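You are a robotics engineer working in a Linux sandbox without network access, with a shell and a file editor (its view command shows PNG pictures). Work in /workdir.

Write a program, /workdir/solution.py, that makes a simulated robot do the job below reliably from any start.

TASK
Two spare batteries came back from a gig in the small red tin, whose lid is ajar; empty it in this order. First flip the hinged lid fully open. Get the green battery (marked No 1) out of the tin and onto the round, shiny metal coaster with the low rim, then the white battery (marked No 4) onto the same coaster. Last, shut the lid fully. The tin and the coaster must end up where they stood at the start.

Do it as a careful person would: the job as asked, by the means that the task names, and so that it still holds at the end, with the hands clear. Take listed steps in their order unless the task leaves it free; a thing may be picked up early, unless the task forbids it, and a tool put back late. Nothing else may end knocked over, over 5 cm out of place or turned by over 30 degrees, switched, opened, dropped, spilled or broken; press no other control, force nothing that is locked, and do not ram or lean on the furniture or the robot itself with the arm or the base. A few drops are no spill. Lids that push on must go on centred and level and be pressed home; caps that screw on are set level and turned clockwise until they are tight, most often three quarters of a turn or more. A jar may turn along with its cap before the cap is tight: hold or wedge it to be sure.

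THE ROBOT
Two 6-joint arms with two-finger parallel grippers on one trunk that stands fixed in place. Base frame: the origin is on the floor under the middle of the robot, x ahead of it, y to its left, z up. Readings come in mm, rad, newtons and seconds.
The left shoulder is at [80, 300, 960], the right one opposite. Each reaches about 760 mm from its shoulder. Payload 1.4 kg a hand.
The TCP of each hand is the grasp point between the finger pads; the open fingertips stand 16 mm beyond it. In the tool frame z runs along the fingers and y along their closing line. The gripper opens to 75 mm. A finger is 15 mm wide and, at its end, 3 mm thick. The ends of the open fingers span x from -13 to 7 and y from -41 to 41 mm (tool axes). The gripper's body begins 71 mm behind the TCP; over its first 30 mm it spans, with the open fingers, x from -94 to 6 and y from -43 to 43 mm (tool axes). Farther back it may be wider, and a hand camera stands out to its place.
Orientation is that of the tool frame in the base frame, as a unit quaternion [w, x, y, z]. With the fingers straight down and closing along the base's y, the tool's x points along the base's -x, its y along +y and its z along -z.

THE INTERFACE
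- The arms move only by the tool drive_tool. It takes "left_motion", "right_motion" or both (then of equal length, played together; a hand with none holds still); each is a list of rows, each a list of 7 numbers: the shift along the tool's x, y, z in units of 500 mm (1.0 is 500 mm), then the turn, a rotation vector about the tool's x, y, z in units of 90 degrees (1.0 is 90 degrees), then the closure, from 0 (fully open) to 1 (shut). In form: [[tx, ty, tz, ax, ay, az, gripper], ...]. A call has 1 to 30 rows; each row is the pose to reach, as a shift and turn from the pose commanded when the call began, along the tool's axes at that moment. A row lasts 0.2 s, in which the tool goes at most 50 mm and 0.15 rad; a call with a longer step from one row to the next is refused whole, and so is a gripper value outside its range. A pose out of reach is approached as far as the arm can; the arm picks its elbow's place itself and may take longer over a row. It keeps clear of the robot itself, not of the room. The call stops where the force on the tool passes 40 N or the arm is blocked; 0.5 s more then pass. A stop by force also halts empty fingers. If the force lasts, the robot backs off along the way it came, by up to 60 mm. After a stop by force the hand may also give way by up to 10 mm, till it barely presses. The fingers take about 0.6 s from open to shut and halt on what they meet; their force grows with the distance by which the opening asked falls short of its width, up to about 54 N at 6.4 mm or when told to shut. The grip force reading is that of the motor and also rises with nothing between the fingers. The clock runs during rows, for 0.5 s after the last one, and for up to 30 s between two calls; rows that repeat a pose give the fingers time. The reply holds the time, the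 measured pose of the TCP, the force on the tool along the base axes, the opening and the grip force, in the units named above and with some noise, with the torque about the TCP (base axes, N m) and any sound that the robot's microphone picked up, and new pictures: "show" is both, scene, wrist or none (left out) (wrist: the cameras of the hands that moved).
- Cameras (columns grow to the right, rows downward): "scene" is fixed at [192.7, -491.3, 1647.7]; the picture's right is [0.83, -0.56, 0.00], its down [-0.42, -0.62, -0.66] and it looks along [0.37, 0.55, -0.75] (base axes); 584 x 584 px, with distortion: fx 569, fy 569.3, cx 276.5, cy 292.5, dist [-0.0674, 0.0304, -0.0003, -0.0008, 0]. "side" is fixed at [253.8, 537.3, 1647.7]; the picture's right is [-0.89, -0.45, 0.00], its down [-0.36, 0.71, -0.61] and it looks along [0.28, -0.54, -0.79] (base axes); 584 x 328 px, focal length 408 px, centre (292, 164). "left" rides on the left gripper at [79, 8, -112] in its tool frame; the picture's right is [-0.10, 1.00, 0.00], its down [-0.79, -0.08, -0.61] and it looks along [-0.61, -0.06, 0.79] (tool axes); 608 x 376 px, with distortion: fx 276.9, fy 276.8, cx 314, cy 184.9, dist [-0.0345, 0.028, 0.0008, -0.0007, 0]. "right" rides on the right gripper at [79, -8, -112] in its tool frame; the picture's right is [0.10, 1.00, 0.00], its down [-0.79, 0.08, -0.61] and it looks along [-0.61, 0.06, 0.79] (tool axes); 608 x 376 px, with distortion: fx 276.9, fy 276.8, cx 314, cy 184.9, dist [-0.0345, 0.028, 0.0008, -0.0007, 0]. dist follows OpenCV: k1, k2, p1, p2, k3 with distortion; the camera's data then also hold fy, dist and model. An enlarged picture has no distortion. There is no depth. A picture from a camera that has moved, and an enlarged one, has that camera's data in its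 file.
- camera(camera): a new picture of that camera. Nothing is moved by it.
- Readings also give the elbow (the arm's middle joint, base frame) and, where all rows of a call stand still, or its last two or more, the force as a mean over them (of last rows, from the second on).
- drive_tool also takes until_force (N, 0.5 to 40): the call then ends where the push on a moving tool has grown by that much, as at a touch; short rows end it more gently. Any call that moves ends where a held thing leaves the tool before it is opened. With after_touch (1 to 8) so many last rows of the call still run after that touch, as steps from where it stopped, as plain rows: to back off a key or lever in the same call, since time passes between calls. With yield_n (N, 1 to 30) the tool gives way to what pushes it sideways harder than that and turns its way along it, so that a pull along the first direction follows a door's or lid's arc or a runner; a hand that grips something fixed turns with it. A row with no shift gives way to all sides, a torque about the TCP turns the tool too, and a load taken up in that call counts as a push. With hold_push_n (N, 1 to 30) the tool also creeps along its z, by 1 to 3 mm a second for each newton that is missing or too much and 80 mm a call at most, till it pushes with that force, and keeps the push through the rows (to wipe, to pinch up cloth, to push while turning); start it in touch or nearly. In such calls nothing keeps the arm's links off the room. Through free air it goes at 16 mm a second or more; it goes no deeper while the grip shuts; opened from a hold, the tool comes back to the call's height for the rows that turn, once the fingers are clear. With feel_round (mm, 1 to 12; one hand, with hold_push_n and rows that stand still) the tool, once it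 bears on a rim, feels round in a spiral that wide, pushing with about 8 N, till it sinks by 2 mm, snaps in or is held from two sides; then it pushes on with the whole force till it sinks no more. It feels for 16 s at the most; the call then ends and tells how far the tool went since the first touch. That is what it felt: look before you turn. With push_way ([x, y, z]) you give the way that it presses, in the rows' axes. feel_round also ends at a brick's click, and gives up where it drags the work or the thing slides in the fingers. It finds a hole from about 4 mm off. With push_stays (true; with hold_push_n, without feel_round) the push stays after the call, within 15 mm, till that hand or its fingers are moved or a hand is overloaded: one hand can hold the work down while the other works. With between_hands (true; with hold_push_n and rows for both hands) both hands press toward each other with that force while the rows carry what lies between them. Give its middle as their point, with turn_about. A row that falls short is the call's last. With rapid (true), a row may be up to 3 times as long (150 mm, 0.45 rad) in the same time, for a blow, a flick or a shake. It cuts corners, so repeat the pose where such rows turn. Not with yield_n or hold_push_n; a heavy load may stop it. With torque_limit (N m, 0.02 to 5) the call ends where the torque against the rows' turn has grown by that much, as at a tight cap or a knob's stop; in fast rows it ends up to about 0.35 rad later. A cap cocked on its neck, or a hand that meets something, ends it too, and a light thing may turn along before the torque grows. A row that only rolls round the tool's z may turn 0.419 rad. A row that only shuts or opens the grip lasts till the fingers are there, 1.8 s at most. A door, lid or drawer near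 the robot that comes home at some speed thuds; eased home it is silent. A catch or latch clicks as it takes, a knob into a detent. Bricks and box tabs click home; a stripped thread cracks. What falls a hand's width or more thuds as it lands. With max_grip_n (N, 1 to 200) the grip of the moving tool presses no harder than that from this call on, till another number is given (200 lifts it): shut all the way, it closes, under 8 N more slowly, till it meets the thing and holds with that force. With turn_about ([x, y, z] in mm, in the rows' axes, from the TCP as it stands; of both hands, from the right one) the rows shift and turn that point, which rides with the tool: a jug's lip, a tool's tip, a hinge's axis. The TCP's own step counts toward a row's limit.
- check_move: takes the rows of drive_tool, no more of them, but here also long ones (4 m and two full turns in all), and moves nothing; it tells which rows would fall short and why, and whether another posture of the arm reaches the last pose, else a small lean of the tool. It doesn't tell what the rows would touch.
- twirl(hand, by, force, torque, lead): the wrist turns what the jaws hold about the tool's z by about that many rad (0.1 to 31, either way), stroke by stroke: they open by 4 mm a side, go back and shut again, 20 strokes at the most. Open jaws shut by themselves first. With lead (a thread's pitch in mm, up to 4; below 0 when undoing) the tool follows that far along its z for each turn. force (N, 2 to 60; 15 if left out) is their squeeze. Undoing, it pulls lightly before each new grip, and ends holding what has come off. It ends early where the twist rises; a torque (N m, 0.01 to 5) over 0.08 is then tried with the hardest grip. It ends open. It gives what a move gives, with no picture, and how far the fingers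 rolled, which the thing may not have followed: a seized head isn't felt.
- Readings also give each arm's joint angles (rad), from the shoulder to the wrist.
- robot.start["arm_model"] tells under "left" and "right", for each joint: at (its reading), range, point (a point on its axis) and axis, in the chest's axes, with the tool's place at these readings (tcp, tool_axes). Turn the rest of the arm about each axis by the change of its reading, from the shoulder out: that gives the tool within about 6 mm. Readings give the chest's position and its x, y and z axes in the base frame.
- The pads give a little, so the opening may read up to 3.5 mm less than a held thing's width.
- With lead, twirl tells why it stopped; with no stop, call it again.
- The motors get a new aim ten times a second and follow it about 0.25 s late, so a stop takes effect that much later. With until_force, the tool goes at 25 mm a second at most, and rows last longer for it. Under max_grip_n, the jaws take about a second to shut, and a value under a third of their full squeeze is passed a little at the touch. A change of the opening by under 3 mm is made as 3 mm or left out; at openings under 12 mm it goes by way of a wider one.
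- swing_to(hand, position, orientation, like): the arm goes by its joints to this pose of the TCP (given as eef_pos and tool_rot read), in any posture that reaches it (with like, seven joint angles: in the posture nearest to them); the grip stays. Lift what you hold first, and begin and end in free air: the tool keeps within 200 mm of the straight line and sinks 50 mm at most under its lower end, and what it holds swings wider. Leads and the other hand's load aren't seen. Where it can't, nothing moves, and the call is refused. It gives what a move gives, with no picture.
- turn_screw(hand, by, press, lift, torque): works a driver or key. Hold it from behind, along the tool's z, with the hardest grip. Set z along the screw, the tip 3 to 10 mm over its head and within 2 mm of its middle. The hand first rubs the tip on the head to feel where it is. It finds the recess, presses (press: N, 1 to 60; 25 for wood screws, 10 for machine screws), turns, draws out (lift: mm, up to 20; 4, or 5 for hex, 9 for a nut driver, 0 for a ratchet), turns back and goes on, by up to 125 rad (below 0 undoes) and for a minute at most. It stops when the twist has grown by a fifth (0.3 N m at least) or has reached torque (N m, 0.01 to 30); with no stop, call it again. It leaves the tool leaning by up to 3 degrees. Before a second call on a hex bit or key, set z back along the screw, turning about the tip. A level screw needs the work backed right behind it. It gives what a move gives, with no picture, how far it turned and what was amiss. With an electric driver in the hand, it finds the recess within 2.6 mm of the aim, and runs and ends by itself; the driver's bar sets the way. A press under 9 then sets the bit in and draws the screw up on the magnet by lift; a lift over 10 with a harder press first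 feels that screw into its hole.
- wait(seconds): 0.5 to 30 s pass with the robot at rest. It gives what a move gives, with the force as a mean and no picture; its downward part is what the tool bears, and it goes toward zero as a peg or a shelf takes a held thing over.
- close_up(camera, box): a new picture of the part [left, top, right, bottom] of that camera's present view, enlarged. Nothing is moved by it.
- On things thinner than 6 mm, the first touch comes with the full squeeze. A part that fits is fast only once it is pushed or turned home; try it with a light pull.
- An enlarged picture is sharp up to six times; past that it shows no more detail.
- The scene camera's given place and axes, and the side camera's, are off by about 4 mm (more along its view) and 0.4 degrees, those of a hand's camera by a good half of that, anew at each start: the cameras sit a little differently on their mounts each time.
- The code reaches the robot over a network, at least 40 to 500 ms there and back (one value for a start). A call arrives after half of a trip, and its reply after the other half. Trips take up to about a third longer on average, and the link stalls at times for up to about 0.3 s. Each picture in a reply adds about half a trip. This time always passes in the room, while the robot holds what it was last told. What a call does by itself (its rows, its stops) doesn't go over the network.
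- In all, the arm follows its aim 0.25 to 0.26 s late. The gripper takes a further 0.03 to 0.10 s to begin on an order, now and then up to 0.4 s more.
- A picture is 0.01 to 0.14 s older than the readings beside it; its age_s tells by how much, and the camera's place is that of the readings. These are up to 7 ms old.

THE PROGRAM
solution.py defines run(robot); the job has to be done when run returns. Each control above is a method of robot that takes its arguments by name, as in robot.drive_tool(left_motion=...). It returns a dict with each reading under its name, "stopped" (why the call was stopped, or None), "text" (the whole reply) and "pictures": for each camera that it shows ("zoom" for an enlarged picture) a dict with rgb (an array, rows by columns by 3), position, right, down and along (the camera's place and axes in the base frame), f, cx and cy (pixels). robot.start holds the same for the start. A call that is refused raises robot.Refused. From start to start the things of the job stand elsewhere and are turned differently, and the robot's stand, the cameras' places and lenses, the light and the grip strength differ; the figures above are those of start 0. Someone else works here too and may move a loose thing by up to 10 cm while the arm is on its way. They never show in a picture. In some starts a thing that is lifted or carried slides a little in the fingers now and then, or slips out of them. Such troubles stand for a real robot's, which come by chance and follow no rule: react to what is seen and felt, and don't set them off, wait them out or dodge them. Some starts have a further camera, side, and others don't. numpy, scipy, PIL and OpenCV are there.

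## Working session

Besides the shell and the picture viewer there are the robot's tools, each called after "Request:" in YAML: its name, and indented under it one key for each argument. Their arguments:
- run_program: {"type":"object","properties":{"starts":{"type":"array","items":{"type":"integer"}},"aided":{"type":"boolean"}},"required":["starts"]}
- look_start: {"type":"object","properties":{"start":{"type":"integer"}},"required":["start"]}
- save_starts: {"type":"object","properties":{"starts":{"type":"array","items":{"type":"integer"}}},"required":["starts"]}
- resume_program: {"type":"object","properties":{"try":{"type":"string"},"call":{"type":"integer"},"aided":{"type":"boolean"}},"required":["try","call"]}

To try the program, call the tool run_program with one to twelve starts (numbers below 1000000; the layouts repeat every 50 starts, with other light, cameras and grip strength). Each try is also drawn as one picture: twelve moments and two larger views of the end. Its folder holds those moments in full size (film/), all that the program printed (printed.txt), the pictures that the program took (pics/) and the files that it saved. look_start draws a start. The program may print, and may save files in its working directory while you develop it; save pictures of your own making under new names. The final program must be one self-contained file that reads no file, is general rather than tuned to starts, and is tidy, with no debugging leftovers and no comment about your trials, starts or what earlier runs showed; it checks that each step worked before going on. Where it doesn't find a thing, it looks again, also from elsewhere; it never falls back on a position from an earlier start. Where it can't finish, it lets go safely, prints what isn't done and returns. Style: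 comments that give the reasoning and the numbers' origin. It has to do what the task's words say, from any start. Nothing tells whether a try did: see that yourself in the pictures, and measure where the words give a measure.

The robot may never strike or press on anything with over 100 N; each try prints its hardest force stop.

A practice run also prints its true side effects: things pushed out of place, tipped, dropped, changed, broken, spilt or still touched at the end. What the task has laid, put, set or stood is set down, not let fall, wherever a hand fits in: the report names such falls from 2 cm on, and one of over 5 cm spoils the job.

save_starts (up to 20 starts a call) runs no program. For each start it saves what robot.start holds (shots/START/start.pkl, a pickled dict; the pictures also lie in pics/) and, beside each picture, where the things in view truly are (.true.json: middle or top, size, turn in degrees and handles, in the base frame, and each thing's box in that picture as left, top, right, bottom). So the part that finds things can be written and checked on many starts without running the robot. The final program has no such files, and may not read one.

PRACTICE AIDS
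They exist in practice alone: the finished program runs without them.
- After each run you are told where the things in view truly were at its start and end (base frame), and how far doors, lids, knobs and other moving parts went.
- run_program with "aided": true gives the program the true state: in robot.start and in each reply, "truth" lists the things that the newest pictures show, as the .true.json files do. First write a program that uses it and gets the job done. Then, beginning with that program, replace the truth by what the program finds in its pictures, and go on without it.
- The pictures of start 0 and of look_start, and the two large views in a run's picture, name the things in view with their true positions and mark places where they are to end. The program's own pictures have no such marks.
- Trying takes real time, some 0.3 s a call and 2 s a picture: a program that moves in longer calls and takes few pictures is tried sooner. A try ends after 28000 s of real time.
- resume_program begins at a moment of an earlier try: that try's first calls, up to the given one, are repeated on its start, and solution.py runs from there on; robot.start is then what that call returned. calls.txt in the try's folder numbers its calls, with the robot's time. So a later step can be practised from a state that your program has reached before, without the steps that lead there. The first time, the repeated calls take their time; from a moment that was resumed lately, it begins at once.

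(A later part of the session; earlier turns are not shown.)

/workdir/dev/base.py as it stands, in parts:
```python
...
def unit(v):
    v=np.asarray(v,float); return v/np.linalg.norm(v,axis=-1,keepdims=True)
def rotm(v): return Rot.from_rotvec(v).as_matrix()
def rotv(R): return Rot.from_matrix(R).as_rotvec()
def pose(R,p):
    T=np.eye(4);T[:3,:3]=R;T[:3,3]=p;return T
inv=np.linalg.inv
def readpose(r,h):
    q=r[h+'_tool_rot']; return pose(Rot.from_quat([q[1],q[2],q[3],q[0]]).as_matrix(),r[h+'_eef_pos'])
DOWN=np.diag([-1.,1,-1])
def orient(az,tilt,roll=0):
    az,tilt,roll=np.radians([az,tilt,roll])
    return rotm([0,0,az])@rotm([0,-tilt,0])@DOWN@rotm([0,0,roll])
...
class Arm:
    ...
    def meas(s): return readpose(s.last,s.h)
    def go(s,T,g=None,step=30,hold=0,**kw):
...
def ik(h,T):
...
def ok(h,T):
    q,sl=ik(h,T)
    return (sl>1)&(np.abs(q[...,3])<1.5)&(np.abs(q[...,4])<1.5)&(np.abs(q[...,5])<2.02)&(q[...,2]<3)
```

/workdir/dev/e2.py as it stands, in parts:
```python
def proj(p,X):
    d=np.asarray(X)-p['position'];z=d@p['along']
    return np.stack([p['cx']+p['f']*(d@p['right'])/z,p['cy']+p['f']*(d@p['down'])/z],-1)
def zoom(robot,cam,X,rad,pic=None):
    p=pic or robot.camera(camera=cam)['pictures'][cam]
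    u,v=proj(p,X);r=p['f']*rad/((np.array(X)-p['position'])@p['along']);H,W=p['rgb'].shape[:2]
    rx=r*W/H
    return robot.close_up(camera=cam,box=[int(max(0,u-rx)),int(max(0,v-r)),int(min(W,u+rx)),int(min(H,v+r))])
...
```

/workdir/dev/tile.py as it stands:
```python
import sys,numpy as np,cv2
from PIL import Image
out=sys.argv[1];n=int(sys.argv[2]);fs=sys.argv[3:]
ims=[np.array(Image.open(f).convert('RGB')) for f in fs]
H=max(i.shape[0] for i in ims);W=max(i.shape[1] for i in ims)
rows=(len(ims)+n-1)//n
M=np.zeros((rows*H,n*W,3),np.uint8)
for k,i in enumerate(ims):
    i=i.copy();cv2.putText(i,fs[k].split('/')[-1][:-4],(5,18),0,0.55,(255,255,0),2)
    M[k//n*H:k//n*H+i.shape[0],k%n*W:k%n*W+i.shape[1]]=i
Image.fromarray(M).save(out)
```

```bash
cd /workdir/dev; cat > grid.py <<'E'
exec(open('base.py').read())
from PIL import Image
def proj(p,X):
    d=np.asarray(X)-p['position'];z=d@p['along']
    return np.stack([p['cx']+p['f']*(d@p['right'])/z,p['cy']+p['f']*(d@p['down'])/z],-1)
o=pickle.load(open('../runs/005_start21/e.pkl','rb'))
ims=[]
for n,last,r in o:
    p=r['pictures']['zoom'];T=readpose(last,'right')
    ax=0 if 'side' in n else 1
    big=not n.endswith('2')
    k=2.4 if big else 6.5
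    u,v=np.meshgrid(np.arange(800),np.arange(700))
    a=(u-400)/k+(-30 if ax==0 else 0);z=(v-700)/k+30
    X=np.zeros(u.shape+(3,));X[...,ax]=a;X[...,2]=z
    if ax==0:X[...,1]=-11
    uv=proj(p,X@T[:3,:3].T+T[:3,3]).astype(np.float32)
    im=cv2.remap(p['rgb'],uv[...,0],uv[...,1],cv2.INTER_CUBIC)
    im=(255*(im/255.)**0.6).astype(np.uint8)
    st=50 if big else 10
    for g in range(-300,300,st):
        x=int((g-(-30 if ax==0 else 0))*k+400);y=int((g-30)*k+700)
        im[::4,np.clip(x,0,799)]=(0,255,0);im[np.clip(y,0,699),::4]=(0,255,0)
        cv2.putText(im,str(g),(x,12),0,0.4,(255,255,0));cv2.putText(im,str(g),(0,y),0,0.4,(255,255,0))
    ims.append(im)
Image.fromarray(np.vstack([np.hstack(ims[:2]),np.hstack(ims[2:4])])).save('../m.png')
E
python3 grid.py
```

```text
(no output)
```

View /workdir/m.png

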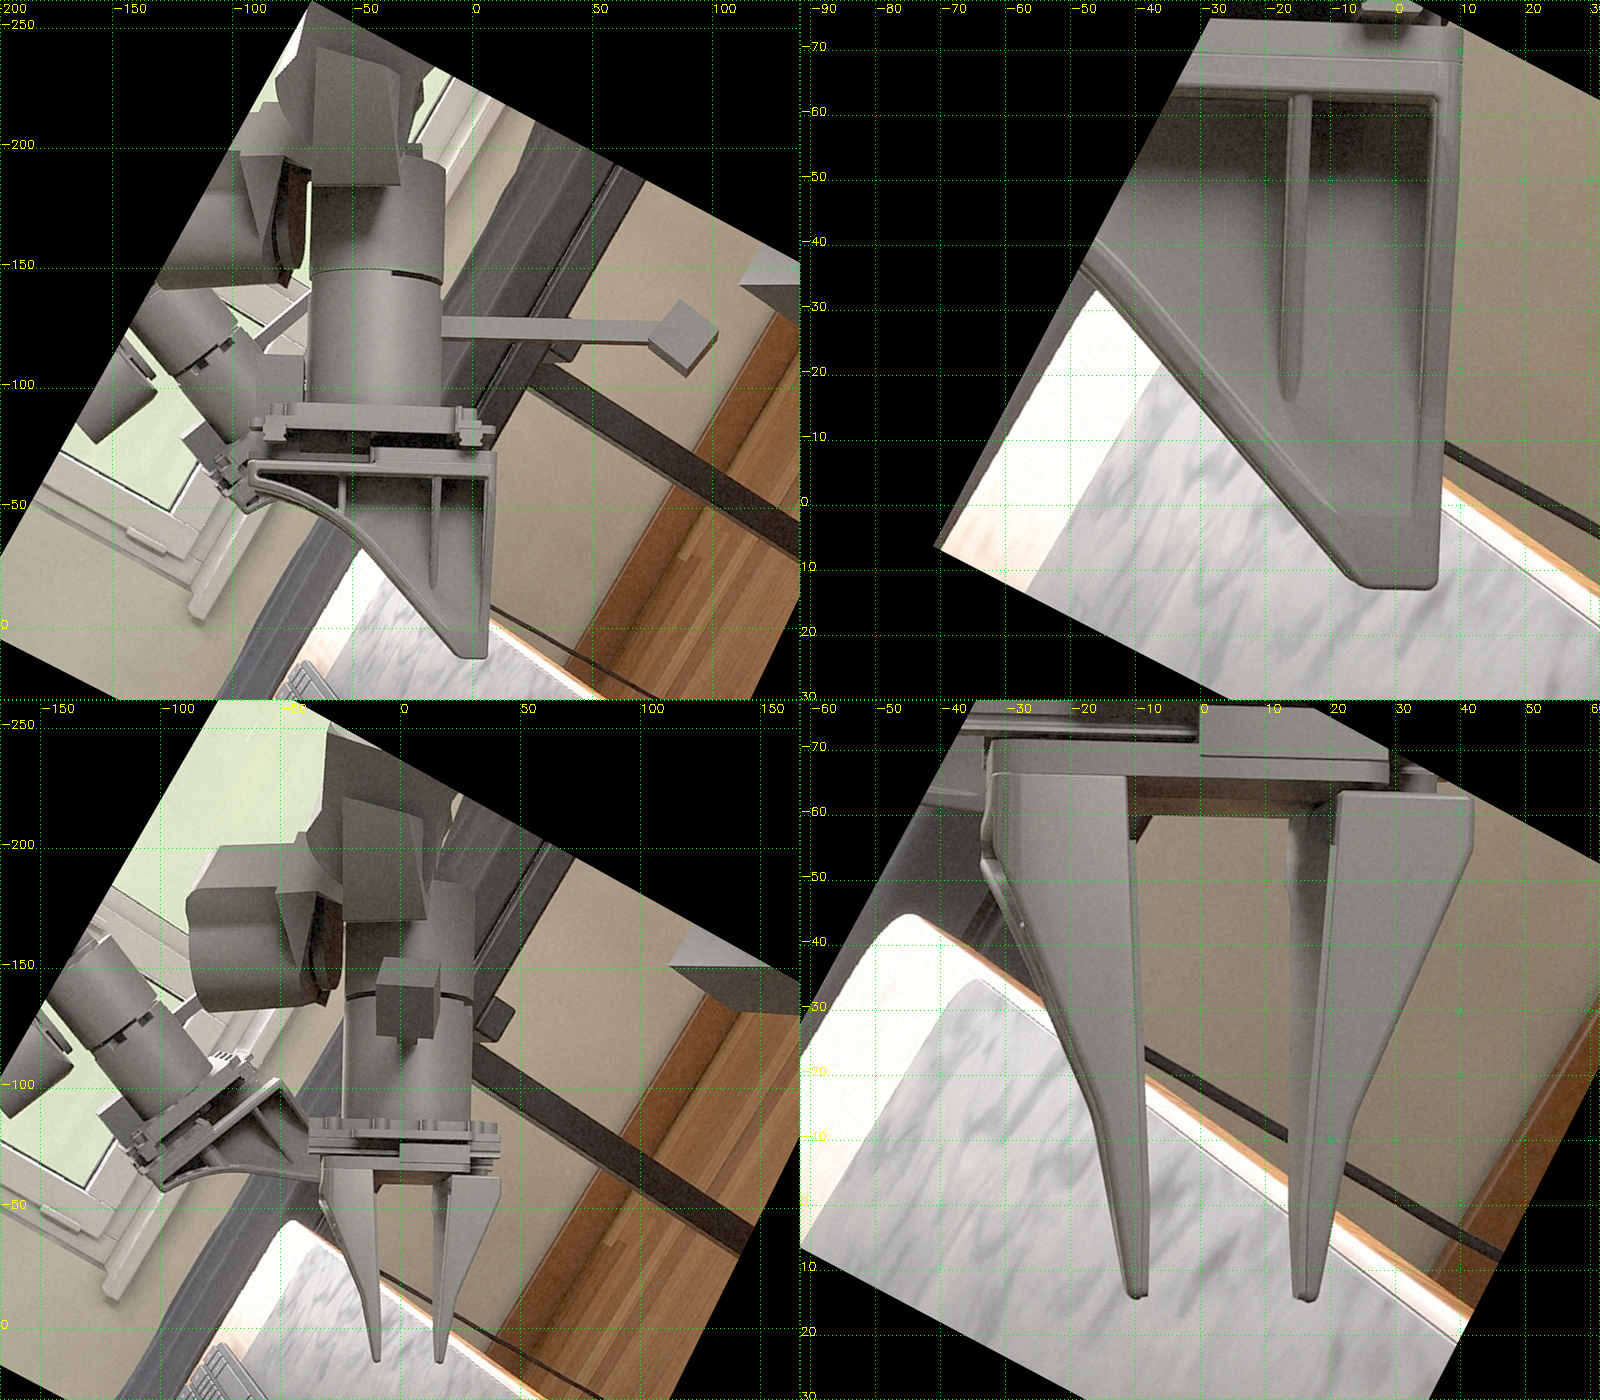

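```bash
cd /workdir/dev; cat > reach.py <<'E'
exec(open('base.py').read())
import itertools
FZ=np.array([-64,-58,-50,-37,-27,-12,3,16.]);FX=np.array([-94,-94,-75,-52,-44,-32,-19,-7.]);FT=np.array([21,21,21,16.5,13,7.5,5,3.])
def hull(w,h):
    P=[]
    for z,x,t in zip(FZ,FX,FT):
        for s in(-1,1):
            P+=[[x,s*(w/2+t),z],[7,s*(w/2+t),z]]
    for z in(-64,-92):
        for x in(-94,8):
            for y in(-43,43):P.append([x,y,z])
    c=np.array([86,8 if h=='left' else -8,-121.])
    for a in itertools.product((-12,12),repeat=3):
        P.append(c+rotm([0,-np.radians(37.5),0])@np.array(a))
    return np.array(P)
P=hull(20,'right')
az,ti,ro=np.meshgrid(np.arange(-40,41,5),np.arange(20,86,1.5),np.arange(-115,116,5),indexing='ij')
az,ti,ro=[np.radians(a.ravel()) for a in(az,ti,ro)]
R=(Rot.from_rotvec(az[:,None]*[0,0,1])*Rot.from_rotvec(-ti[:,None]*[0,1,0])).as_matrix()@DOWN@Rot.from_rotvec(ro[:,None]*[0,0,1]).as_matrix()
g=np.array([0,0,9.])
Z=(R[:,2,:]@(P-g).T)
far=P[:,2]<-30
for margin in (4,10):
 for hgt in (11,16,21,28):
  good=(Z[:,far].min(1)+hgt>margin)&(Z[:,~far].min(1)+hgt>3)
  idx=np.where(good)[0]
  for lim in (45,70,120):
    ii=idx[np.abs(ro[idx])<np.radians(lim)]
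    for r in range(780,600,-2):
        T=np.zeros((len(ii),4,4));T[:,:3,:3]=R[ii];T[:,:3,3]=np.array([60+r,-300,933+hgt])-R[ii]@g
        q,sl=ik('right',T);k=ok('right',T)
        if k.any():
            j=ii[np.argmax(np.where(k,sl,-9))];print('margin',margin,'h',hgt,'rolllim',lim,'reach of pad point',r,np.round(np.degrees([az[j],ti[j],ro[j]])));break
E
python3 reach.py
```

```text
margin 4 h 16 rolllim 45 reach of pad point 690 [  5.  56. -15.]
margin 4 h 16 rolllim 70 reach of pad point 690 [  5.  56. -15.]
margin 4 h 16 rolllim 120 reach of pad point 690 [  5.  56. -15.]
margin 4 h 21 rolllim 45 reach of pad point 726 [ 10.  64. -40.]
margin 4 h 21 rolllim 70 reach of pad point 760 [-15.  71.  65.]
margin 4 h 21 rolllim 120 reach of pad point 770 [-15.  71.  90.]
margin 4 h 28 rolllim 45 reach of pad point 734 [ 10.  66. -40.]
margin 4 h 28 rolllim 70 reach of pad point 770 [ 10.  77. -60.]
margin 4 h 28 rolllim 120 reach of pad point 778 [-15.  76.  90.]
margin 10 h 16 rolllim 45 reach of pad point 684 [  5.  54. -15.]
margin 10 h 16 rolllim 70 reach of pad point 684 [  5.  54. -15.]
margin 10 h 16 rolllim 120 reach of pad point 684 [  5.  54. -15.]
margin 10 h 21 rolllim 45 reach of pad point 722 [ 10.  62. -40.]
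margin 10 h 21 rolllim 70 reach of pad point 750 [ 15.  68. -60.]
margin 10 h 21 rolllim 120 reach of pad point 760 [-15.  66.  90.]
margin 10 h 28 rolllim 45 reach of pad point 730 [ 10.  65. -40.]
margin 10 h 28 rolllim 70 reach of pad point 760 [ 15.  72. -60.]
margin 10 h 28 rolllim 120 reach of pad point 768 [-15.  71.  90.]
```

```bash
cd /workdir/dev; cat > lib1.py <<'E'
import itertools
FZ=np.array([-64,-58,-50,-37,-27,-12,3,16.]);FX=np.array([-94,-94,-75,-52,-44,-32,-19,-7.]);FT=np.array([21,21,21,16.5,13,7.5,5,3.])
def hull(w,h):
    P=[]
    for z,x,t in zip(FZ,FX,FT):
        for s in(-1,1):
            P+=[[x,s*(w/2+t),z],[7,s*(w/2+t),z],[7,s*(w/2),z]]
    for z in(-64,-92):
        for x in(-94,-44,8):
            for y in(-43,0,43):P.append([x,y,z])
    c=np.array([86,8 if h=='left' else -8,-121.])
    for a in itertools.product((-12,12),repeat=3):
        P.append(c+rotm([0,-np.radians(37.5),0])@np.array(a))
    return np.array(P)
def Rz(a): return Rot.from_rotvec(np.asarray(a)[...,None]*[0,0,1.]).as_matrix()
def Ry(a): return Rot.from_rotvec(np.asarray(a)[...,None]*[0,1.,0]).as_matrix()
def Rx(a): return Rot.from_rotvec(np.asarray(a)[...,None]*[1.,0,0]).as_matrix()
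def fkq(h,q):
    q=np.atleast_2d(q);az,q2,q3,q4,side,q6=q.T
    f=q2+q3-0.24;ph=q2+q3+q4
    r=20+264*np.sin(q2)+252.2*np.sin(f)+74.1*np.sin(ph);z=960+264*np.cos(q2)+252.2*np.cos(f)+74.1*np.cos(ph)
    W=np.stack([60+r*np.cos(az),(300 if h=='left' else -300)+r*np.sin(az),z],-1)
    R=Rz(az)@Ry(ph)@Rx(-side)@Rz(q6)
    T=np.tile(np.eye(4),(len(q),1,1));T[:,:3,:3]=R;T[:,:3,3]=W+R@np.array([44,0,166.2]);return T
def campose(p): return pose(np.stack([p['right'],p['down'],p['along']],1),p['position'])
def proj(p,X):
    d=np.asarray(X)-p['position'];z=d@p['along']
    return np.stack([p['cx']+p['f']*(d@p['right'])/z,p['cy']+p['f']*(d@p['down'])/z],-1)
def zoom(robot,cam,X,rad,pic=None):
    p=pic or robot.camera(camera=cam)['pictures'][cam]
    u,v=proj(p,X);r=p['f']*rad/((np.array(X)-p['position'])@p['along']);H,W=p['rgb'].shape[:2]
    rx=r*W/H
    return robot.close_up(camera=cam,box=[int(max(0,u-rx)),int(max(0,v-r)),int(min(W,u+rx)),int(min(H,v+r))])
def clear(h,T,tin,w=75):
    P=hull(w,h);X=np.einsum('nij,pj->npi',T[:,:3,:3],P)+T[:,None,:3,3]
    d=np.hypot(X[...,0]-tin[0],X[...,1]-tin[1])-65
    c=np.minimum(X[...,2]-945,np.maximum(d,X[...,2]-1000))
    c=np.minimum(c,tin[0]+150-X[...,0])
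    return c.min(1)
def jpath(h,A,B,n=None):
    qa,qb=ik(h,A)[0],ik(h,B)[0]
    for n in range(1,60):
        T=fkq(h,qa+np.linspace(0,1,n+1)[:,None]*(qb-qa));D=inv(T[:-1])@T[1:]
        if np.linalg.norm(D[:,:3,3],axis=1).max()<35 and np.linalg.norm(rotv(D[:,:3,:3]),axis=1).max()<0.13:return T[1:]
def follow(a,Ts,g=None,hold=0,**kw):
    g=a.g if g is None else g
    Ts=list(Ts)+[Ts[-1]]*hold
    for i in range(0,len(Ts),30):
        rows=[]
        for T in Ts[i:i+30]:
            D=inv(a.cmd)@T;rows.append([float(x) for x in list(D[:3,3]/500)+list(rotv(D[:3,:3])/(np.pi/2))+[g]])
        r=a.r.drive_tool(**{a.h+'_motion':rows},**kw);a.cmd=T;a.last=r;a.g=g
        if r['stopped'] or 'reach' in r['text']:print(r['text'])
    return r
def lookposes(h,tin,HE,n,rng):
    q=rng.uniform([-1.2,0.2,0.5,-0.6,-0.7,-2],[1.2,1.4,1.9,1.45,0.7,2],(200000,6));T=fkq(h,q)
    C=T@HE;d=np.einsum('nji,nj->ni',C[:,:3,:3],tin-C[:,:3,3])
    k=(d[:,2]>110)&(d[:,2]<230)&(np.abs(d[:,0]/d[:,2])<0.2)&(d[:,1]/d[:,2]>-0.4)&(d[:,1]/d[:,2]<-0.1)
    T=T[k];T=T[clear(h,T,tin)>20];return T
E
cat > e3.py <<'E'
def run(robot):
    L=Arm(robot,'left');R=Arm(robot,'right')
    out=[];rng=np.random.default_rng(0)
    lid=[t for t in robot.start['truth'] if 'tin lid' in t['name']][0];tin=np.array(lid['pivot'])-[21,25,0]
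    for a in (L,R):
        T=a.cmd.copy();T[2,3]=max(1000,T[2,3]);a.go(T)
        a.go(pose(orient(0,25),[T[0,3]+30,T[1,3],1060]))
    for a in (L,R):
        home=a.cmd.copy()
        HE=inv(readpose(robot.start,a.h))@campose(robot.start['pictures'][a.h])
        Ts=lookposes(a.h,tin,HE,0,rng);print(len(Ts));k=0
        for T in Ts:
            path=jpath(a.h,a.cmd,T)
            if clear(a.h,path,tin).min()<15:continue
            for d in ([0,0,0],)+(([0,0,15],[-15,0,15],[-15,15,15],[0,0,0]) if k==2 else ()):
                U=T.copy();U[:3,3]+=d
                if not ok(a.h,U):continue
                follow(a,jpath(a.h,a.cmd,U),hold=1)
                p=dict(robot.start['pictures'][a.h]);C=a.meas()@HE
                p.update(position=C[:3,3],right=C[:3,0],down=C[:3,1],along=C[:3,2])
                out.append((a.h,a.last,zoom(robot,a.h,tin,65,p),a.cmd))
            k+=1
            if k==10:break
        U=a.cmd.copy();q=ik(a.h,U)[0];q[1]-=0.3
        follow(a,jpath(a.h,a.cmd,fkq(a.h,q)[0]));follow(a,jpath(a.h,a.cmd,home))
    pickle.dump(out,open('e.pkl','wb'))
E
cat base.py lib1.py e3.py > ../solution.py
python3 - <<'E'
exec(open('base.py').read());exec(open('lib1.py').read())
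q=np.array([[0.3,0.8,1.2,0.5,0.4,-1.]]);print(ik('left',fkq('left',q)))
st=pickle.load(open('../shots/21/start.pkl','rb'))
for h in('left','right'):
    HE=inv(readpose(st,h))@campose(st['pictures'][h]);print(np.round(HE,4))
    for tin in([620,0,954.],[520,100,954.]):print(len(lookposes(h,np.array(tin),HE,0,np.random.default_rng(0))))
E
```

```text
(array([[ 0.3,  0.8,  1.2,  0.5,  0.4, -1. ]]), array([58.30079823]))
[[-9.56000e-02 -7.86600e-01 -6.10000e-01  7.98884e+01]
 [ 9.95400e-01 -7.55000e-02 -5.86000e-02  8.26090e+00]
 [ 1.00000e-04 -6.12900e-01  7.90200e-01 -1.12751e+02]
 [ 0.00000e+00  0.00000e+00  0.00000e+00  1.00000e+00]]
7
10
[[ 9.840000e-02 -7.863000e-01 -6.100000e-01  7.921650e+01]
 [ 9.952000e-01  7.780000e-02  6.030000e-02 -7.740500e+00]
 [ 1.000000e-04 -6.130000e-01  7.901000e-01 -1.126662e+02]
 [ 0.000000e+00  0.000000e+00  0.000000e+00  1.000000e+00]]
5
11
```

```bash
cd /workdir/dev; python3 - <<'E'
s=open('lib1.py').read()
i=s.index('def lookposes')
s=s[:i]+'''def lookposes(h,tin,HE,n,rng):
    N=6000;az0=np.arctan2(tin[1]-(300 if h=='left' else -300),tin[0]-60)
    az,ti,ro,dist,v=rng.uniform([az0-0.6,0.1,-2,120,-0.35],[az0+0.6,1.2,2,220,-0.1],(N,5)).T
    R=Rz(az)@Ry(-ti)@DOWN@Rz(ro)
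    X=(np.stack([0*v,v,1+0*v],1)*dist[:,None])@HE[:3,:3].T+HE[:3,3]
    T=np.tile(np.eye(4),(N,1,1));T[:,:3,:3]=R;T[:,:3,3]=tin-np.einsum('nij,nj->ni',R,X)
    T=T[ok(h,T)];T=T[clear(h,T,tin)>20];return T
'''
open('lib1.py','w').write(s)
exec(open('base.py').read());exec(open('lib1.py').read())
st=pickle.load(open('../shots/21/start.pkl','rb'))
for h in('left','right'):
    HE=inv(readpose(st,h))@campose(st['pictures'][h])
    for tin in([620,0,954.],[520,100,954.],[620,100,954]):
        T=lookposes(h,np.array(tin),HE,0,np.random.default_rng(0));C=(T@HE)[:,:3,3]-tin
        print(len(T),np.round(np.percentile(np.degrees(np.arcsin(unit(C)[:,2])),[0,50,100])),np.round(np.percentile(np.linalg.norm(C,axis=1),[0,50,100])))
E
cat base.py lib1.py e3.py > ../solution.py
```

```text
22 [15. 26. 46.] [221. 227. 232.]
28 [15. 28. 61.] [215. 228. 232.]
24 [15. 26. 50.] [221. 228. 232.]
20 [16. 28. 47.] [221. 227. 232.]
21 [16. 28. 47.] [221. 228. 232.]
14 [16. 26. 38.] [222. 227. 232.]
```

```bash
cd /workdir/dev; sed -i 's/,120,-0.35\],\[az0+0.6,1.2,2,220,-0.1\]/,200,-0.45],[az0+0.6,1.2,2,260,-0.1]/' lib1.py; cat base.py lib1.py e3.py > ../solution.py
```

```text
(no output)
```

Request:
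run_program:
  starts: [21,17]
  aided: true

```text
start 21: the program ran to its end; ended at 125 s after 65 calls; force stops 0; side effects: none; picture: runs/006_start21/film.png
truly, at the start (base frame, mm): pick tin lid middle [621.0, 1.0, 971.0], turned to 29.6 degrees (shut 0.0, open 115.0); rechargeable battery middle [608.0, 10.0, 942.0], turned -90.0 degrees; metal coaster middle [780.0, -126.0, 937.0], turned -148.0 degrees; rechargeable battery middle [633.0, -11.0, 942.0], turned -90.0 degrees; keypad full stop key middle [620.0, 288.0, 946.0], slid to -0.0 (shut 0.0, open 2.0); keypad zero key middle [620.0, 316.0, 946.0], slid to -0.0 (shut 0.0, open 2.0); clear key middle [620.0, 269.0, 946.0], slid to -0.0 (shut 0.0, open 2.0); right arrow key middle [620.0, 349.0, 946.0], slid to -0.0 (shut 0.0, open 2.0); down arrow key middle [620.0, 368.0, 946.0], slid to -0.0 (shut 0.0, open 2.0); left arrow key middle [620.0, 386.0, 946.0], slid to -0.0 (shut 0.0, open 2.0); keypad two key middle [640.0, 306.0, 947.0], slid to -0.0 (shut 0.0, open 2.0); keypad three key middle [640.0, 288.0, 947.0], slid to -0.0 (shut 0.0, open 2.0); keypad one key middle [640.0, 325.0, 947.0], slid to -0.0 (shut 0.0, open 2.0); keypad enter key middle [640.0, 269.0, 947.0], slid to -0.0 (shut 0.0, open 2.0); right control key middle [620.0, 416.0, 946.0], slid to -0.0 (shut 0.0, open 2.0); up arrow key middle [640.0, 368.0, 947.0], slid to -0.0 (shut 0.0, open 2.0)
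truly, at the end (base frame, mm): pick tin lid middle [621.0, 1.0, 971.0], turned to 29.6 degrees (shut 0.0, open 115.0); rechargeable battery middle [608.0, 10.0, 942.0], turned -90.0 degrees; metal coaster middle [780.0, -126.0, 937.0], turned -148.0 degrees; rechargeable battery middle [633.0, -11.0, 942.0], turned -90.0 degrees; keypad full stop key middle [620.0, 288.0, 946.0], slid to -0.0 (shut 0.0, open 2.0); keypad zero key middle [620.0, 316.0, 946.0], slid to -0.0 (shut 0.0, open 2.0); clear key middle [620.0, 269.0, 946.0], slid to -0.0 (shut 0.0, open 2.0); right arrow key middle [620.0, 349.0, 946.0], slid to -0.0 (shut 0.0, open 2.0); down arrow key middle [620.0, 368.0, 946.0], slid to -0.0 (shut 0.0, open 2.0); left arrow key middle [620.0, 386.0, 946.0], slid to -0.0 (shut 0.0, open 2.0); keypad three key middle [640.0, 288.0, 947.0], slid to -0.0 (shut 0.0, open 2.0); keypad two key middle [640.0, 306.0, 947.0], slid to -0.0 (shut 0.0, open 2.0); keypad enter key middle [640.0, 269.0, 947.0], slid to -0.0 (shut 0.0, open 2.0); keypad one key middle [640.0, 325.0, 947.0], slid to -0.0 (shut 0.0, open 2.0); up arrow key middle [640.0, 368.0, 947.0], slid to -0.0 (shut 0.0, open 2.0); right control key middle [620.0, 416.0, 946.0], slid to -0.0 (shut 0.0, open 2.0)
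truly, parts that move: pick tin lid turns from 0 (shut) to 115 (open) degrees: 29.6 at the start, 29.6 to 29.6 on the way, 29.6 at the end; keypad full stop key slides from 0 (shut) to 2 (open) mm: -0 at the start, -0 to -0 on the way, -0 at the end; keypad zero key slides from 0 (shut) to 2 (open) mm: -0 at the start, -0 to -0 on the way, -0 at the end; clear key slides from 0 (shut) to 2 (open) mm: -0 at the start, -0 to -0 on the way, -0 at the end; right arrow key slides from 0 (shut) to 2 (open) mm: -0 at the start, -0 to -0 on the way, -0 at the end; down arrow key slides from 0 (shut) to 2 (open) mm: -0 at the start, -0 to -0 on the way, -0 at the end; left arrow key slides from 0 (shut) to 2 (open) mm: -0 at the start, -0 to -0 on the way, -0 at the end; keypad two key slides from 0 (shut) to 2 (open) mm: -0 at the start, -0 to -0 on the way, -0 at the end
left go [ 401.  300. 1000.] err [ 1.4  0.5 -1.6] rot [-0.  -0.1 -0. ] F [-5.1, 0.1, -3.2] w 75.1 stop None t 1.6
left go [ 431.  300. 1060.] err [ 1.1  0.3 -2.7] rot [ 0.   0.6 -0.1] F [2.5, -0.3, 2.8] w 75.1 stop None t 3.1
right go [ 396.6 -300.1 1000. ] err [-0.5 -0.6 -0.5] rot [-0.   0.2  0. ] F [-5.9, 0.2, -3.1] w 75.1 stop None t 4.9
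right go [ 426.6 -300.1 1060. ] err [ 1.   0.  -0.6] rot [ 0.1  0.5 -0.1] F [6.9, -1.1, 4.7] w 75.1 stop None t 6.7
1350
1293

start 17: the program ran to its end; ended at 120 s after 64 calls; force stops 0; side effects: none; picture: runs/006_start17/film.png
truly, at the start (base frame, mm): pick tin lid middle [521.0, 101.0, 971.0], turned to 29.6 degrees (shut 0.0, open 115.0); rechargeable battery middle [508.0, 110.0, 942.0], turned -90.0 degrees; metal coaster middle [522.0, -20.0, 937.0], turned 70.0 degrees; rechargeable battery middle [533.0, 90.0, 942.0], turned -90.0 degrees; desk up key middle [382.0, -546.0, 887.0], slid to -0.0 (shut 0.0, open 2.0); desk down key middle [382.0, -572.0, 887.0], slid to -0.0 (shut 0.0, open 2.0); clear key middle [520.0, 369.0, 946.0], slid to -0.0 (shut 0.0, open 2.0); keypad full stop key middle [520.0, 388.0, 946.0], slid to -0.0 (shut 0.0, open 2.0); keypad zero key middle [520.0, 416.0, 946.0], slid to -0.0 (shut 0.0, open 2.0); right arrow key middle [520.0, 449.0, 946.0], slid to -0.0 (shut 0.0, open 2.0); down arrow key middle [520.0, 468.0, 946.0], slid to -0.0 (shut 0.0, open 2.0); keypad enter key middle [540.0, 369.0, 947.0], slid to -0.0 (shut 0.0, open 2.0); keypad three key middle [540.0, 388.0, 947.0], slid to -0.0 (shut 0.0, open 2.0); keypad two key middle [540.0, 406.0, 947.0], slid to -0.0 (shut 0.0, open 2.0); left arrow key middle [520.0, 486.0, 946.0], slid to -0.0 (shut 0.0, open 2.0); keypad one key middle [540.0, 425.0, 947.0], slid to -0.0 (shut 0.0, open 2.0)
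truly, at the end (base frame, mm): pick tin lid middle [521.0, 101.0, 971.0], turned to 29.6 degrees (shut 0.0, open 115.0); rechargeable battery middle [508.0, 110.0, 942.0], turned -90.0 degrees; metal coaster middle [522.0, -20.0, 937.0], turned 70.0 degrees; rechargeable battery middle [533.0, 90.0, 942.0], turned -90.0 degrees; clear key middle [520.0, 369.0, 946.0], slid to -0.0 (shut 0.0, open 2.0); keypad full stop key middle [520.0, 388.0, 946.0], slid to -0.0 (shut 0.0, open 2.0); keypad zero key middle [520.0, 416.0, 946.0], slid to -0.0 (shut 0.0, open 2.0); right arrow key middle [520.0, 449.0, 946.0], slid to -0.0 (shut 0.0, open 2.0); down arrow key middle [520.0, 468.0, 946.0], slid to -0.0 (shut 0.0, open 2.0); keypad enter key middle [540.0, 369.0, 947.0], slid to -0.0 (shut 0.0, open 2.0); keypad three key middle [540.0, 388.0, 947.0], slid to -0.0 (shut 0.0, open 2.0); keypad two key middle [540.0, 406.0, 947.0], slid to -0.0 (shut 0.0, open 2.0); desk up key middle [382.0, -546.0, 887.0], slid to -0.0 (shut 0.0, open 2.0); keypad one key middle [540.0, 425.0, 947.0], slid to -0.0 (shut 0.0, open 2.0); left arrow key middle [520.0, 486.0, 946.0], slid to -0.0 (shut 0.0, open 2.0); up arrow key middle [540.0, 468.0, 947.0], slid to -0.0 (shut 0.0, open 2.0)
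truly, parts that move: pick tin lid turns from 0 (shut) to 115 (open) degrees: 29.6 at the start, 29.6 to 29.6 on the way, 29.6 at the end; desk up key slides from 0 (shut) to 2 (open) mm: -0 at the start, -0 to -0 on the way, -0 at the end; desk down key slides from 0 (shut) to 2 (open) mm: -0 at the start, -0 to -0 on the way, -0 at the end; clear key slides from 0 (shut) to 2 (open) mm: -0 at the start, -0 to -0 on the way, -0 at the end; keypad full stop key slides from 0 (shut) to 2 (open) mm: -0 at the start, -0 to -0 on the way, -0 at the end; keypad zero key slides from 0 (shut) to 2 (open) mm: -0 at the start, -0 to -0 on the way, -0 at the end; right arrow key slides from 0 (shut) to 2 (open) mm: -0 at the start, -0 to -0 on the way, -0 at the end; down arrow key slides from 0 (shut) to 2 (open) mm: -0 at the start, -0 to -0 on the way, -0 at the end
left go [ 292.7  378.9 1000. ] err [-0.7 -1.5 -5.3] rot [0.  0.6 0.1] F [-4.0, -1.6, -3.9] w 75.0 stop None t 1.6
left go [ 322.7  378.9 1060. ] err [-0.7 -1.7 -2.2] rot [-0.   1.   0.2] F [1.4, -0.9, 0.0] w 75.0 stop None t 3.4
right go [ 292.  -378.4 1000. ] err [-2.2  1.4 -5.1] rot [0.1 0.8 0.1] F [0.2, -0.2, -2.7] w 75.0 stop None t 5.1
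right go [ 322.  -378.4 1060. ] err [-2.8  0.6 -2.1] rot [0.1 1.3 0.1] F [1.3, 1.2, -0.2] w 75.0 stop None t 6.9
2035
1458
```

```bash
cd /workdir/runs; python3 ../dev/tile.py ../m.png 3 $(ls 006_start17/pics/*zoom.png | sed -n '1p;2p;3p;8p;9p;10p;15p;16p;17p;23p;25p;27p')
```

```text
(no output)
```

View /workdir/m.png

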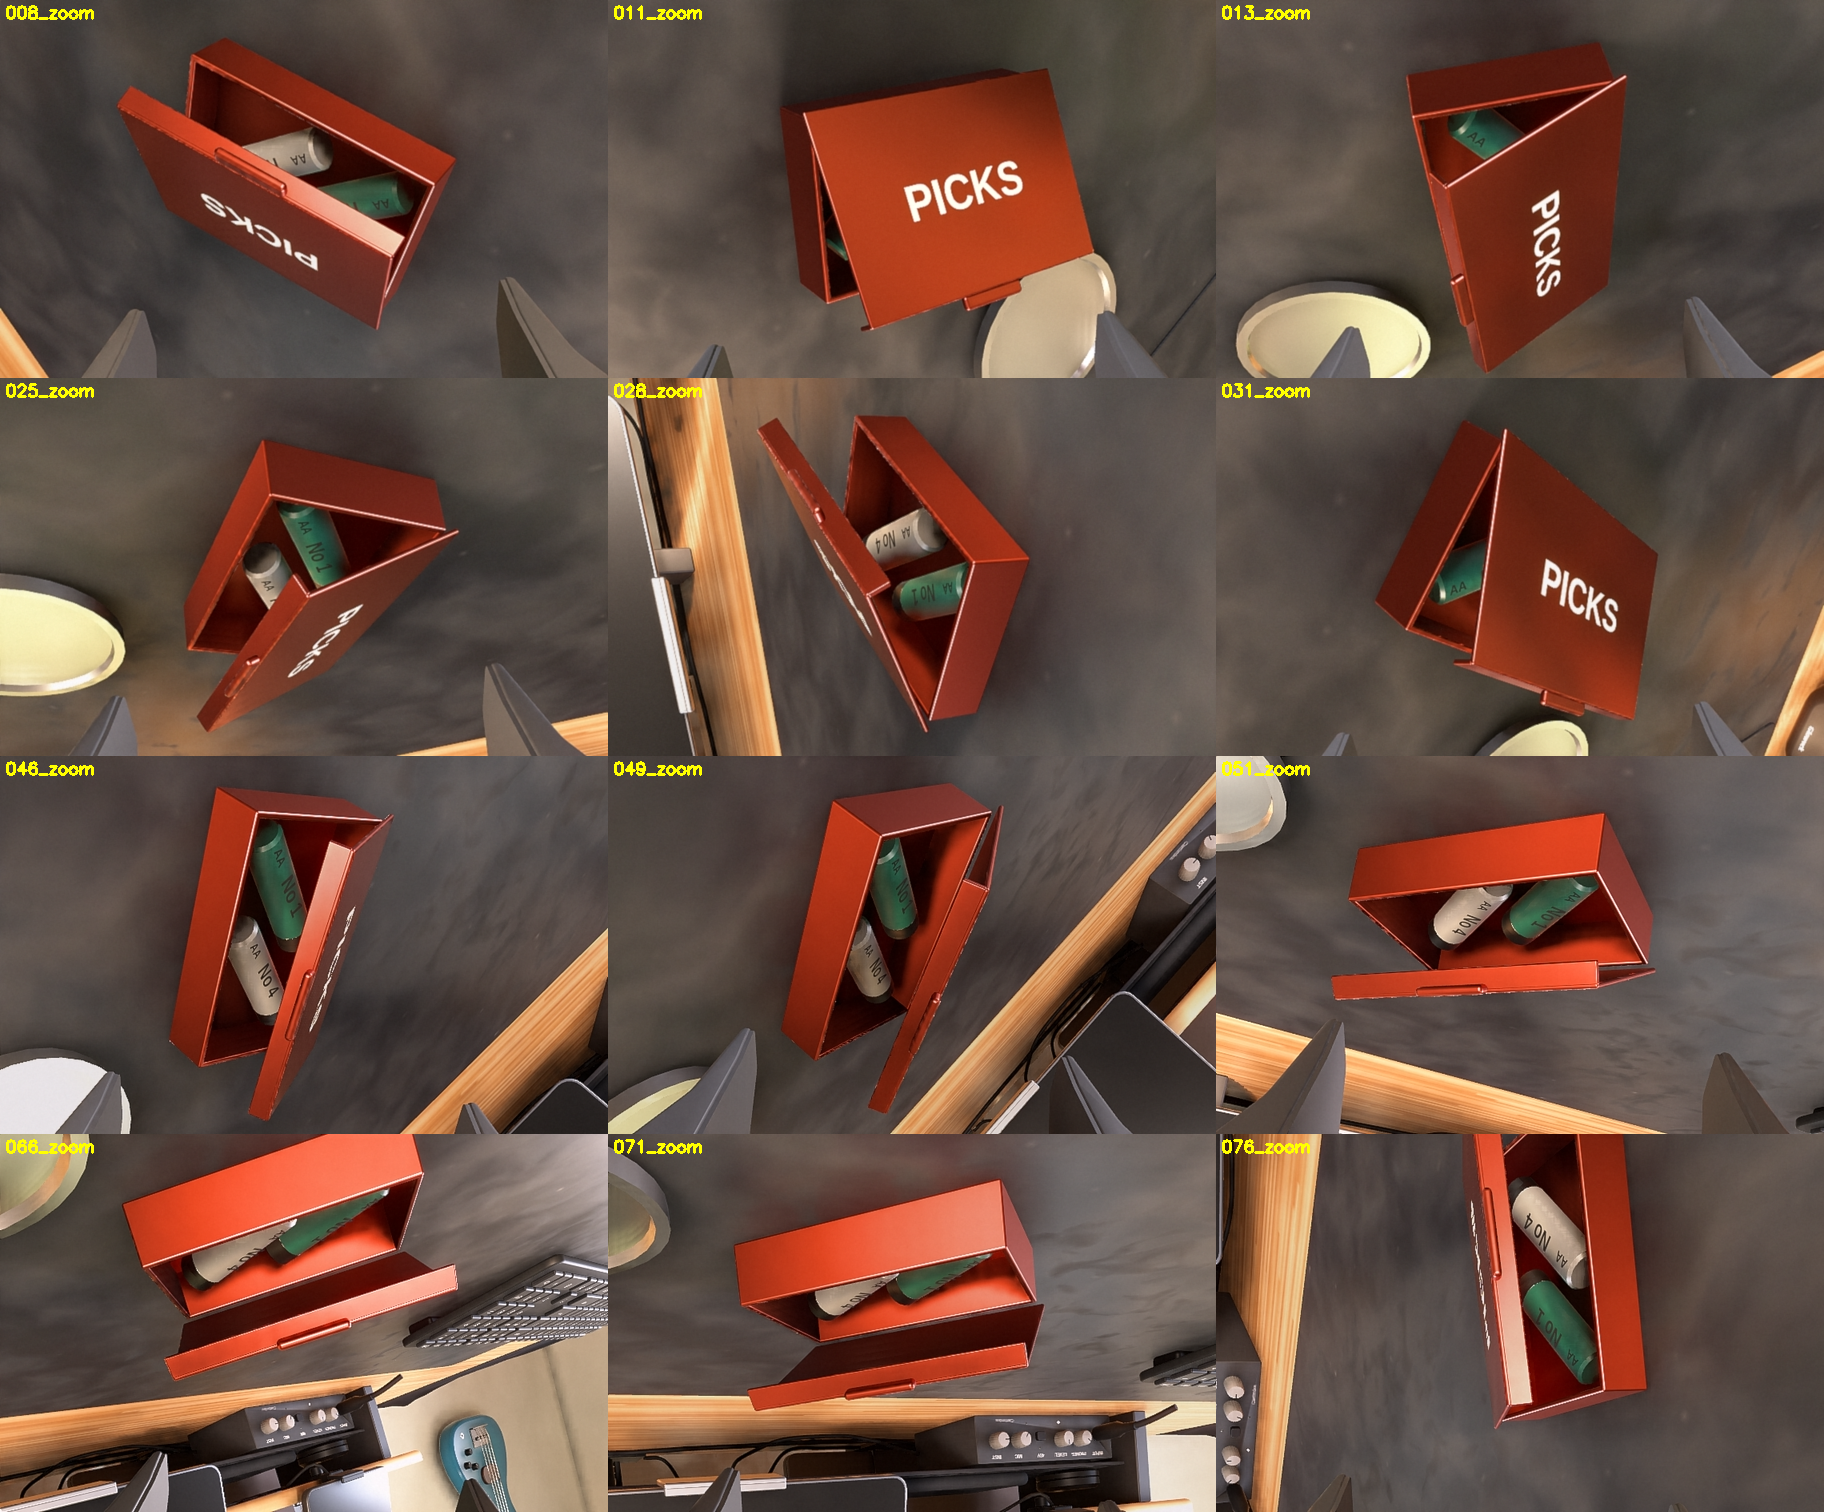

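```bash
cd /workdir/dev; cat > trk.py <<'E'
from scipy import ndimage as ndi
DIM=dict(lw=46.,ll=64.,lb=0.,lt0=-0.5,lt1=0.5,sk=-7.,tw=12.,tl=69.,t0=-4.,t1=-2.,bl=45.,bw=30.,bh=20.)
def boxes(D):
    body=[[(-D['bl'],-D['bw'],0),(D['bl'],D['bw'],D['bh'])]]
    lid=[[(-D['lw'],-D['ll'],D['lt0']),(D['lw'],D['lb'],D['lt1'])],[(-D['lw'],-D['ll'],D['sk']),(D['lw'],-D['ll']+1,D['lt1'])],[(-D['tw'],-D['tl'],D['t0']),(D['tw'],-D['ll']+1,D['t1'])]]
    return np.array(body+lid,float)
def lidT(a): return pose(rotm([-a,0,0]),[0,32,21])
def tf(T,P): return P@T[:3,:3].T+T[:3,3]
def edge_samples(B,step=3.):
    out=[]
    for b,(lo,hi) in enumerate(B):
        for ax in range(3):
            n=int((hi-lo)[ax]/step)
            for c in itertools.product((0,1),repeat=2):
                for t in (np.arange(n)+0.5)/max(n,1):
                    f=list(c);f.insert(ax,t);out.append([b,ax]+f)
    o=np.array(out);return o[:,0].astype(int),o[:,1].astype(int),o[:,2:]
def pix(p,Xc): return np.stack([p['cx']+p['f']*Xc[...,0]/Xc[...,2],p['cy']+p['f']*Xc[...,1]/Xc[...,2]],-1)
def rays(p,uv): return np.stack([(uv[...,0]-p['cx'])/p['f'],(uv[...,1]-p['cy'])/p['f'],np.ones(uv.shape[:-1])],-1)
def hit(B,M,a,d):
    best=np.full(d.shape[:-1],np.inf)
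    for b,(lo,hi) in enumerate(B):
        I=inv(M@lidT(a)) if b else inv(M)
        dd=d@I[:3,:3].T+1e-12;t1=(lo-I[:3,3])/dd;t2=(hi-I[:3,3])/dd
        tn=np.minimum(t1,t2).max(-1);tx=np.maximum(t1,t2).min(-1)
        best=np.where((tn<tx)&(tn>0),np.minimum(best,tn),best)
    return best
def model_pts(B,S,a,off=0):
    b,ax,f=S;P=B[b,0]+f*(B[b,1]-B[b,0])+off*np.eye(3)[ax]
    return np.where((b>0)[:,None],tf(lidT(a),P),P)
def measure(p,G,B,S,M,a,rng):
    uv=pix(p,tf(M,model_pts(B,S,a)));t=unit(pix(p,tf(M,model_pts(B,S,a,0.5)))-uv);n=np.stack([-t[:,1],t[:,0]],1)
    e=0.05*p['f']/M[2,3]
    h1=np.isfinite(hit(B,M,a,rays(p,uv+e*n)));h2=np.isfinite(hit(B,M,a,rays(p,uv-e*n)))
    n[h1]*=-1;k=h1!=h2
    k&=~np.isfinite(hit(B,M,a,rays(p,uv+25*e*n)))
    H,W=G.shape[:2];k&=(uv[:,0]>4)&(uv[:,0]<W-5)&(uv[:,1]>4)&(uv[:,1]<H-5)
    idx=np.where(k)[0];uv,n,t=uv[k],n[k],t[k]
    s=np.arange(-rng-1,rng+1.01,0.5)
    X=(uv[:,None]+s[None,:,None]*n[:,None]).astype(np.float32)
    prof=sum(cv2.remap(G,X[...,0]+np.float32(j*t[:,:1]),X[...,1]+np.float32(j*t[:,1:]),cv2.INTER_LINEAR,borderMode=cv2.BORDER_REPLICATE) for j in(-2,0,2))/3
    g=prof[:,:-2]-prof[:,2:];s=s[1:-1]
    sc=np.maximum(g@[1,-2,1.],0)+0.15*np.linalg.norm(g,axis=-1)
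    j=np.clip((sc*np.exp(-0.5*(s/(rng*0.8))**2)).argmax(1),1,len(s)-2);i=np.arange(len(j))
    y0,y1,y2=sc[i,j-1],sc[i,j],sc[i,j+1];o=s[j]+0.5*np.clip(0.5*(y0-y2)/np.minimum(y0-2*y1+y2,-1e-6),-1,1)
    return idx,uv+o[:,None]*n,n,y1
def delta(x): return pose(rotm(x[3:6]),x[:3])
def fit(p,M,a,B,coarse=True):
    S=edge_samples(B);G=cv2.GaussianBlur(p['rgb'].astype(np.float32),(0,0),0.8)
    if coarse:
        red=np.clip((G@[1,-2,1.])/(G.sum(-1)+30)*6,0,1).astype(np.float32)-0.4
        u,v=np.meshgrid(np.arange(0,G.shape[1],4),np.arange(0,G.shape[0],4))
        m=np.isfinite(hit(B,M,a,rays(p,np.stack([u,v],-1)))).astype(np.float32)
        pad=30;c=cv2.matchTemplate(np.pad(red[::4,::4],pad),m,cv2.TM_CCORR);j,i=np.unravel_index(c.argmax(),c.shape)
        M=pose(rotm([-(j-pad)*4/p['f'],(i-pad)*4/p['f'],0]),[0,0,0])@M
    for rng in(20,14,10,6,4,3,3):
        idx,q,n,w=measure(p,G,B,S,M,a,rng);Sk=[x[idx] for x in S]
        def res(x): return ((pix(p,tf(M@delta(x),model_pts(B,Sk,a+x[6])))-q)*n).sum(1)
        x=np.zeros(7);r0=res(x);J=np.stack([(res(np.eye(7)[i]*1e-4)-r0)/1e-4 for i in range(7)],1)
        for it in range(6):
            r=r0+J@x;wt=np.minimum(w/8,1)/(1+(r/(rng/(2+it)))**2)
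            A=J.T@(J*wt[:,None])+np.diag([.01]*3+[100]*4)*rng
            x=-np.linalg.solve(A,J.T@(wt*r0))
        M=M@delta(x);a+=x[6]
    return M,a,(Sk,q,n,r0+J@x,w)
E
cat > cal1.py <<'E'
exec(open('base.py').read());exec(open('lib1.py').read());exec(open('trk.py').read())
from PIL import Image
from scipy.optimize import least_squares
data=[]
for f,c in(('006_start21',[620,0,933]),('006_start17',[520,100,933])):
    for h,last,r,cmd in pickle.load(open(f'../runs/{f}/e.pkl','rb')):
        p=r['pictures']['zoom'];data.append(dict(p=p,h=h,last=last,f=f,cmd=cmd,W=pose(Rz(np.radians(-40)),c)))
for d in data: d['M']=inv(campose(d['p']))@d['W'];d['a']=np.radians(29.6)
D=dict(DIM);keys=['lw','ll','lb','lt0','lt1','sk','tw','tl','t0','t1','bw','bh']
for it in range(3):
    B=boxes(D);t=time.time()
    for d in data:d['M'],d['a'],d['m']=fit(d['p'],d['M'],d['a'],B,it==0)
    print('t',(time.time()-t)/len(data),[round(float(np.mean(np.abs(d['m'][3])<1)),2) for d in data])
    good=[d for d in data if np.mean(np.abs(d['m'][3])<1.5)>0.6]
    for inner in range(3):
      Js=[];rs=[]
      for d in good:
        Sk,q,n,_,w=d['m']
        def res(x):
            E=dict(D)
            for k,v in zip(keys,x[6:]):E[k]+=v
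            return ((pix(d['p'],tf(d['M']@delta(x),model_pts(boxes(E),Sk,np.radians(29.6))))-q)*n).sum(1)
        N=6+len(keys);r0=res(np.zeros(N));J=np.stack([(res(np.eye(N)[i]*1e-4)-r0)/1e-4 for i in range(N)],1)
        wt=np.sqrt(1/(1+(r0/1.)**2));J*=wt[:,None];r0*=wt
        P=np.eye(len(r0))-J[:,:6]@np.linalg.pinv(J[:,:6]);Js.append(P@J[:,6:]);rs.append(P@r0);d['J']=(J,r0)
      J=np.vstack(Js);x=-np.linalg.solve(J.T@J+np.eye(len(keys))*10,J.T@np.concatenate(rs))
      for k,v in zip(keys,x):D[k]+=v
      for d in good:J,r0=d['J'];d['M']=d['M']@delta(-np.linalg.pinv(J[:,:6])@(r0+J[:,6:]@x))
    print({k:round(float(v),2) for k,v in D.items()})
print(np.round([np.degrees(d['a']) for d in data],1))
pickle.dump((data,D),open('cal1.pkl','wb'))
ims=[]
for d in data[::5][:9]:
    im=d['p']['rgb'].copy();Sk,q,n,r,w=d['m']
    for u,e in zip(pix(d['p'],tf(d['M'],model_pts(B,Sk,d['a']))),r):cv2.circle(im,(int(round(u[0]*16)),int(round(u[1]*16))),20,(0,255,0) if abs(e)<1 else (0,100,255),-1,shift=4)
    ims.append(cv2.copyMakeBorder(im,0,380,0,608,0)[:378,:608])
Image.fromarray(np.vstack([np.hstack(ims[i*3:i*3+3]) for i in range(3)])).save('../m.png')
E
python3 cal1.py
```

```text
t 0.027275826249803816 [0.85, 0.69, 0.88, 0.81, 0.77, 0.77, 0.86, 0.8, 0.7, 0.82, 0.77, 0.94, 0.93, 0.82, 0.93, 0.9, 0.77, 0.75, 0.73, 0.91, 0.76, 0.69, 0.9, 0.76, 0.84, 0.71, 0.91, 0.56, 0.89, 0.77, 0.88, 0.87, 0.93, 0.88, 0.88, 0.93, 0.74, 0.86, 0.9, 0.94, 0.81, 0.87, 0.66, 0.75, 0.77, 0.83, 0.82, 0.83, 0.72, 0.82, 0.7, 0.91, 0.71, 0.79, 0.74, 0.74]
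{'lw': 46.99, 'll': 64.4, 'lb': 0.43, 'lt0': -0.43, 'lt1': 0.71, 'sk': -7.13, 'tw': 12.22, 'tl': 69.01, 't0': -2.88, 't1': -1.0, 'bl': 45.0, 'bw': 30.09, 'bh': 19.58}
t 0.015594137566430228 [0.79, 0.97, 0.84, 0.83, 0.78, 0.75, 0.87, 0.96, 0.9, 0.88, 0.88, 0.99, 0.98, 0.87, 0.98, 0.87, 0.89, 0.65, 0.65, 0.74, 0.66, 0.91, 0.98, 0.86, 0.94, 0.69, 0.97, 0.76, 0.94, 0.96, 0.94, 0.93, 0.98, 0.94, 0.94, 0.99, 0.69, 0.95, 0.97, 1.0, 0.89, 0.94, 0.7, 0.89, 0.92, 0.95, 0.96, 0.97, 0.88, 0.91, 0.72, 0.96, 0.88, 0.84, 0.76, 0.74]
{'lw': 47.31, 'll': 64.32, 'lb': 0.5, 'lt0': -0.55, 'lt1': 0.65, 'sk': -7.22, 'tw': 12.17, 'tl': 68.87, 't0': -1.53, 't1': -0.07, 'bl': 45.0, 'bw': 30.0, 'bh': 19.36}
t 0.020179292985371182 [0.8, 0.97, 0.86, 0.81, 0.79, 0.78, 0.88, 0.99, 0.94, 0.95, 0.95, 1.0, 0.98, 0.97, 1.0, 0.84, 0.91, 0.65, 0.63, 0.68, 0.97, 0.95, 1.0, 0.94, 0.68, 0.44, 0.97, 0.88, 1.0, 0.7, 1.0, 1.0, 1.0, 1.0, 1.0, 0.99, 0.71, 0.99, 0.99, 1.0, 0.88, 1.0, 0.68, 0.91, 0.95, 0.97, 0.97, 0.98, 0.94, 0.97, 0.74, 1.0, 0.93, 0.82, 0.71, 0.97]
{'lw': 47.4, 'll': 64.3, 'lb': 0.51, 'lt0': -0.55, 'lt1': 0.67, 'sk': -7.18, 'tw': 12.1, 'tl': 68.83, 't0': -1.17, 't1': 0.33, 'bl': 45.0, 'bw': 29.97, 'bh': 19.33}
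[30.9 29.6 34.4 34.3 38.6 21.6 34.9 29.7 29.6 29.7 29.5 29.7 29.5 29.5
 29.8 29.5 29.8 29.5 29.5 29.8 29.8 29.3 29.7 29.5 21.8 28.  29.7 27.7
 29.6 35.3 29.6 29.7 29.7 29.7 29.6 29.7 30.  29.6 29.5 29.3 29.6 30.
 27.  29.6 29.7 29.8 29.7 29.8 29.7 29.6 29.3 29.6 29.4 34.3 39.1 29.8]
```

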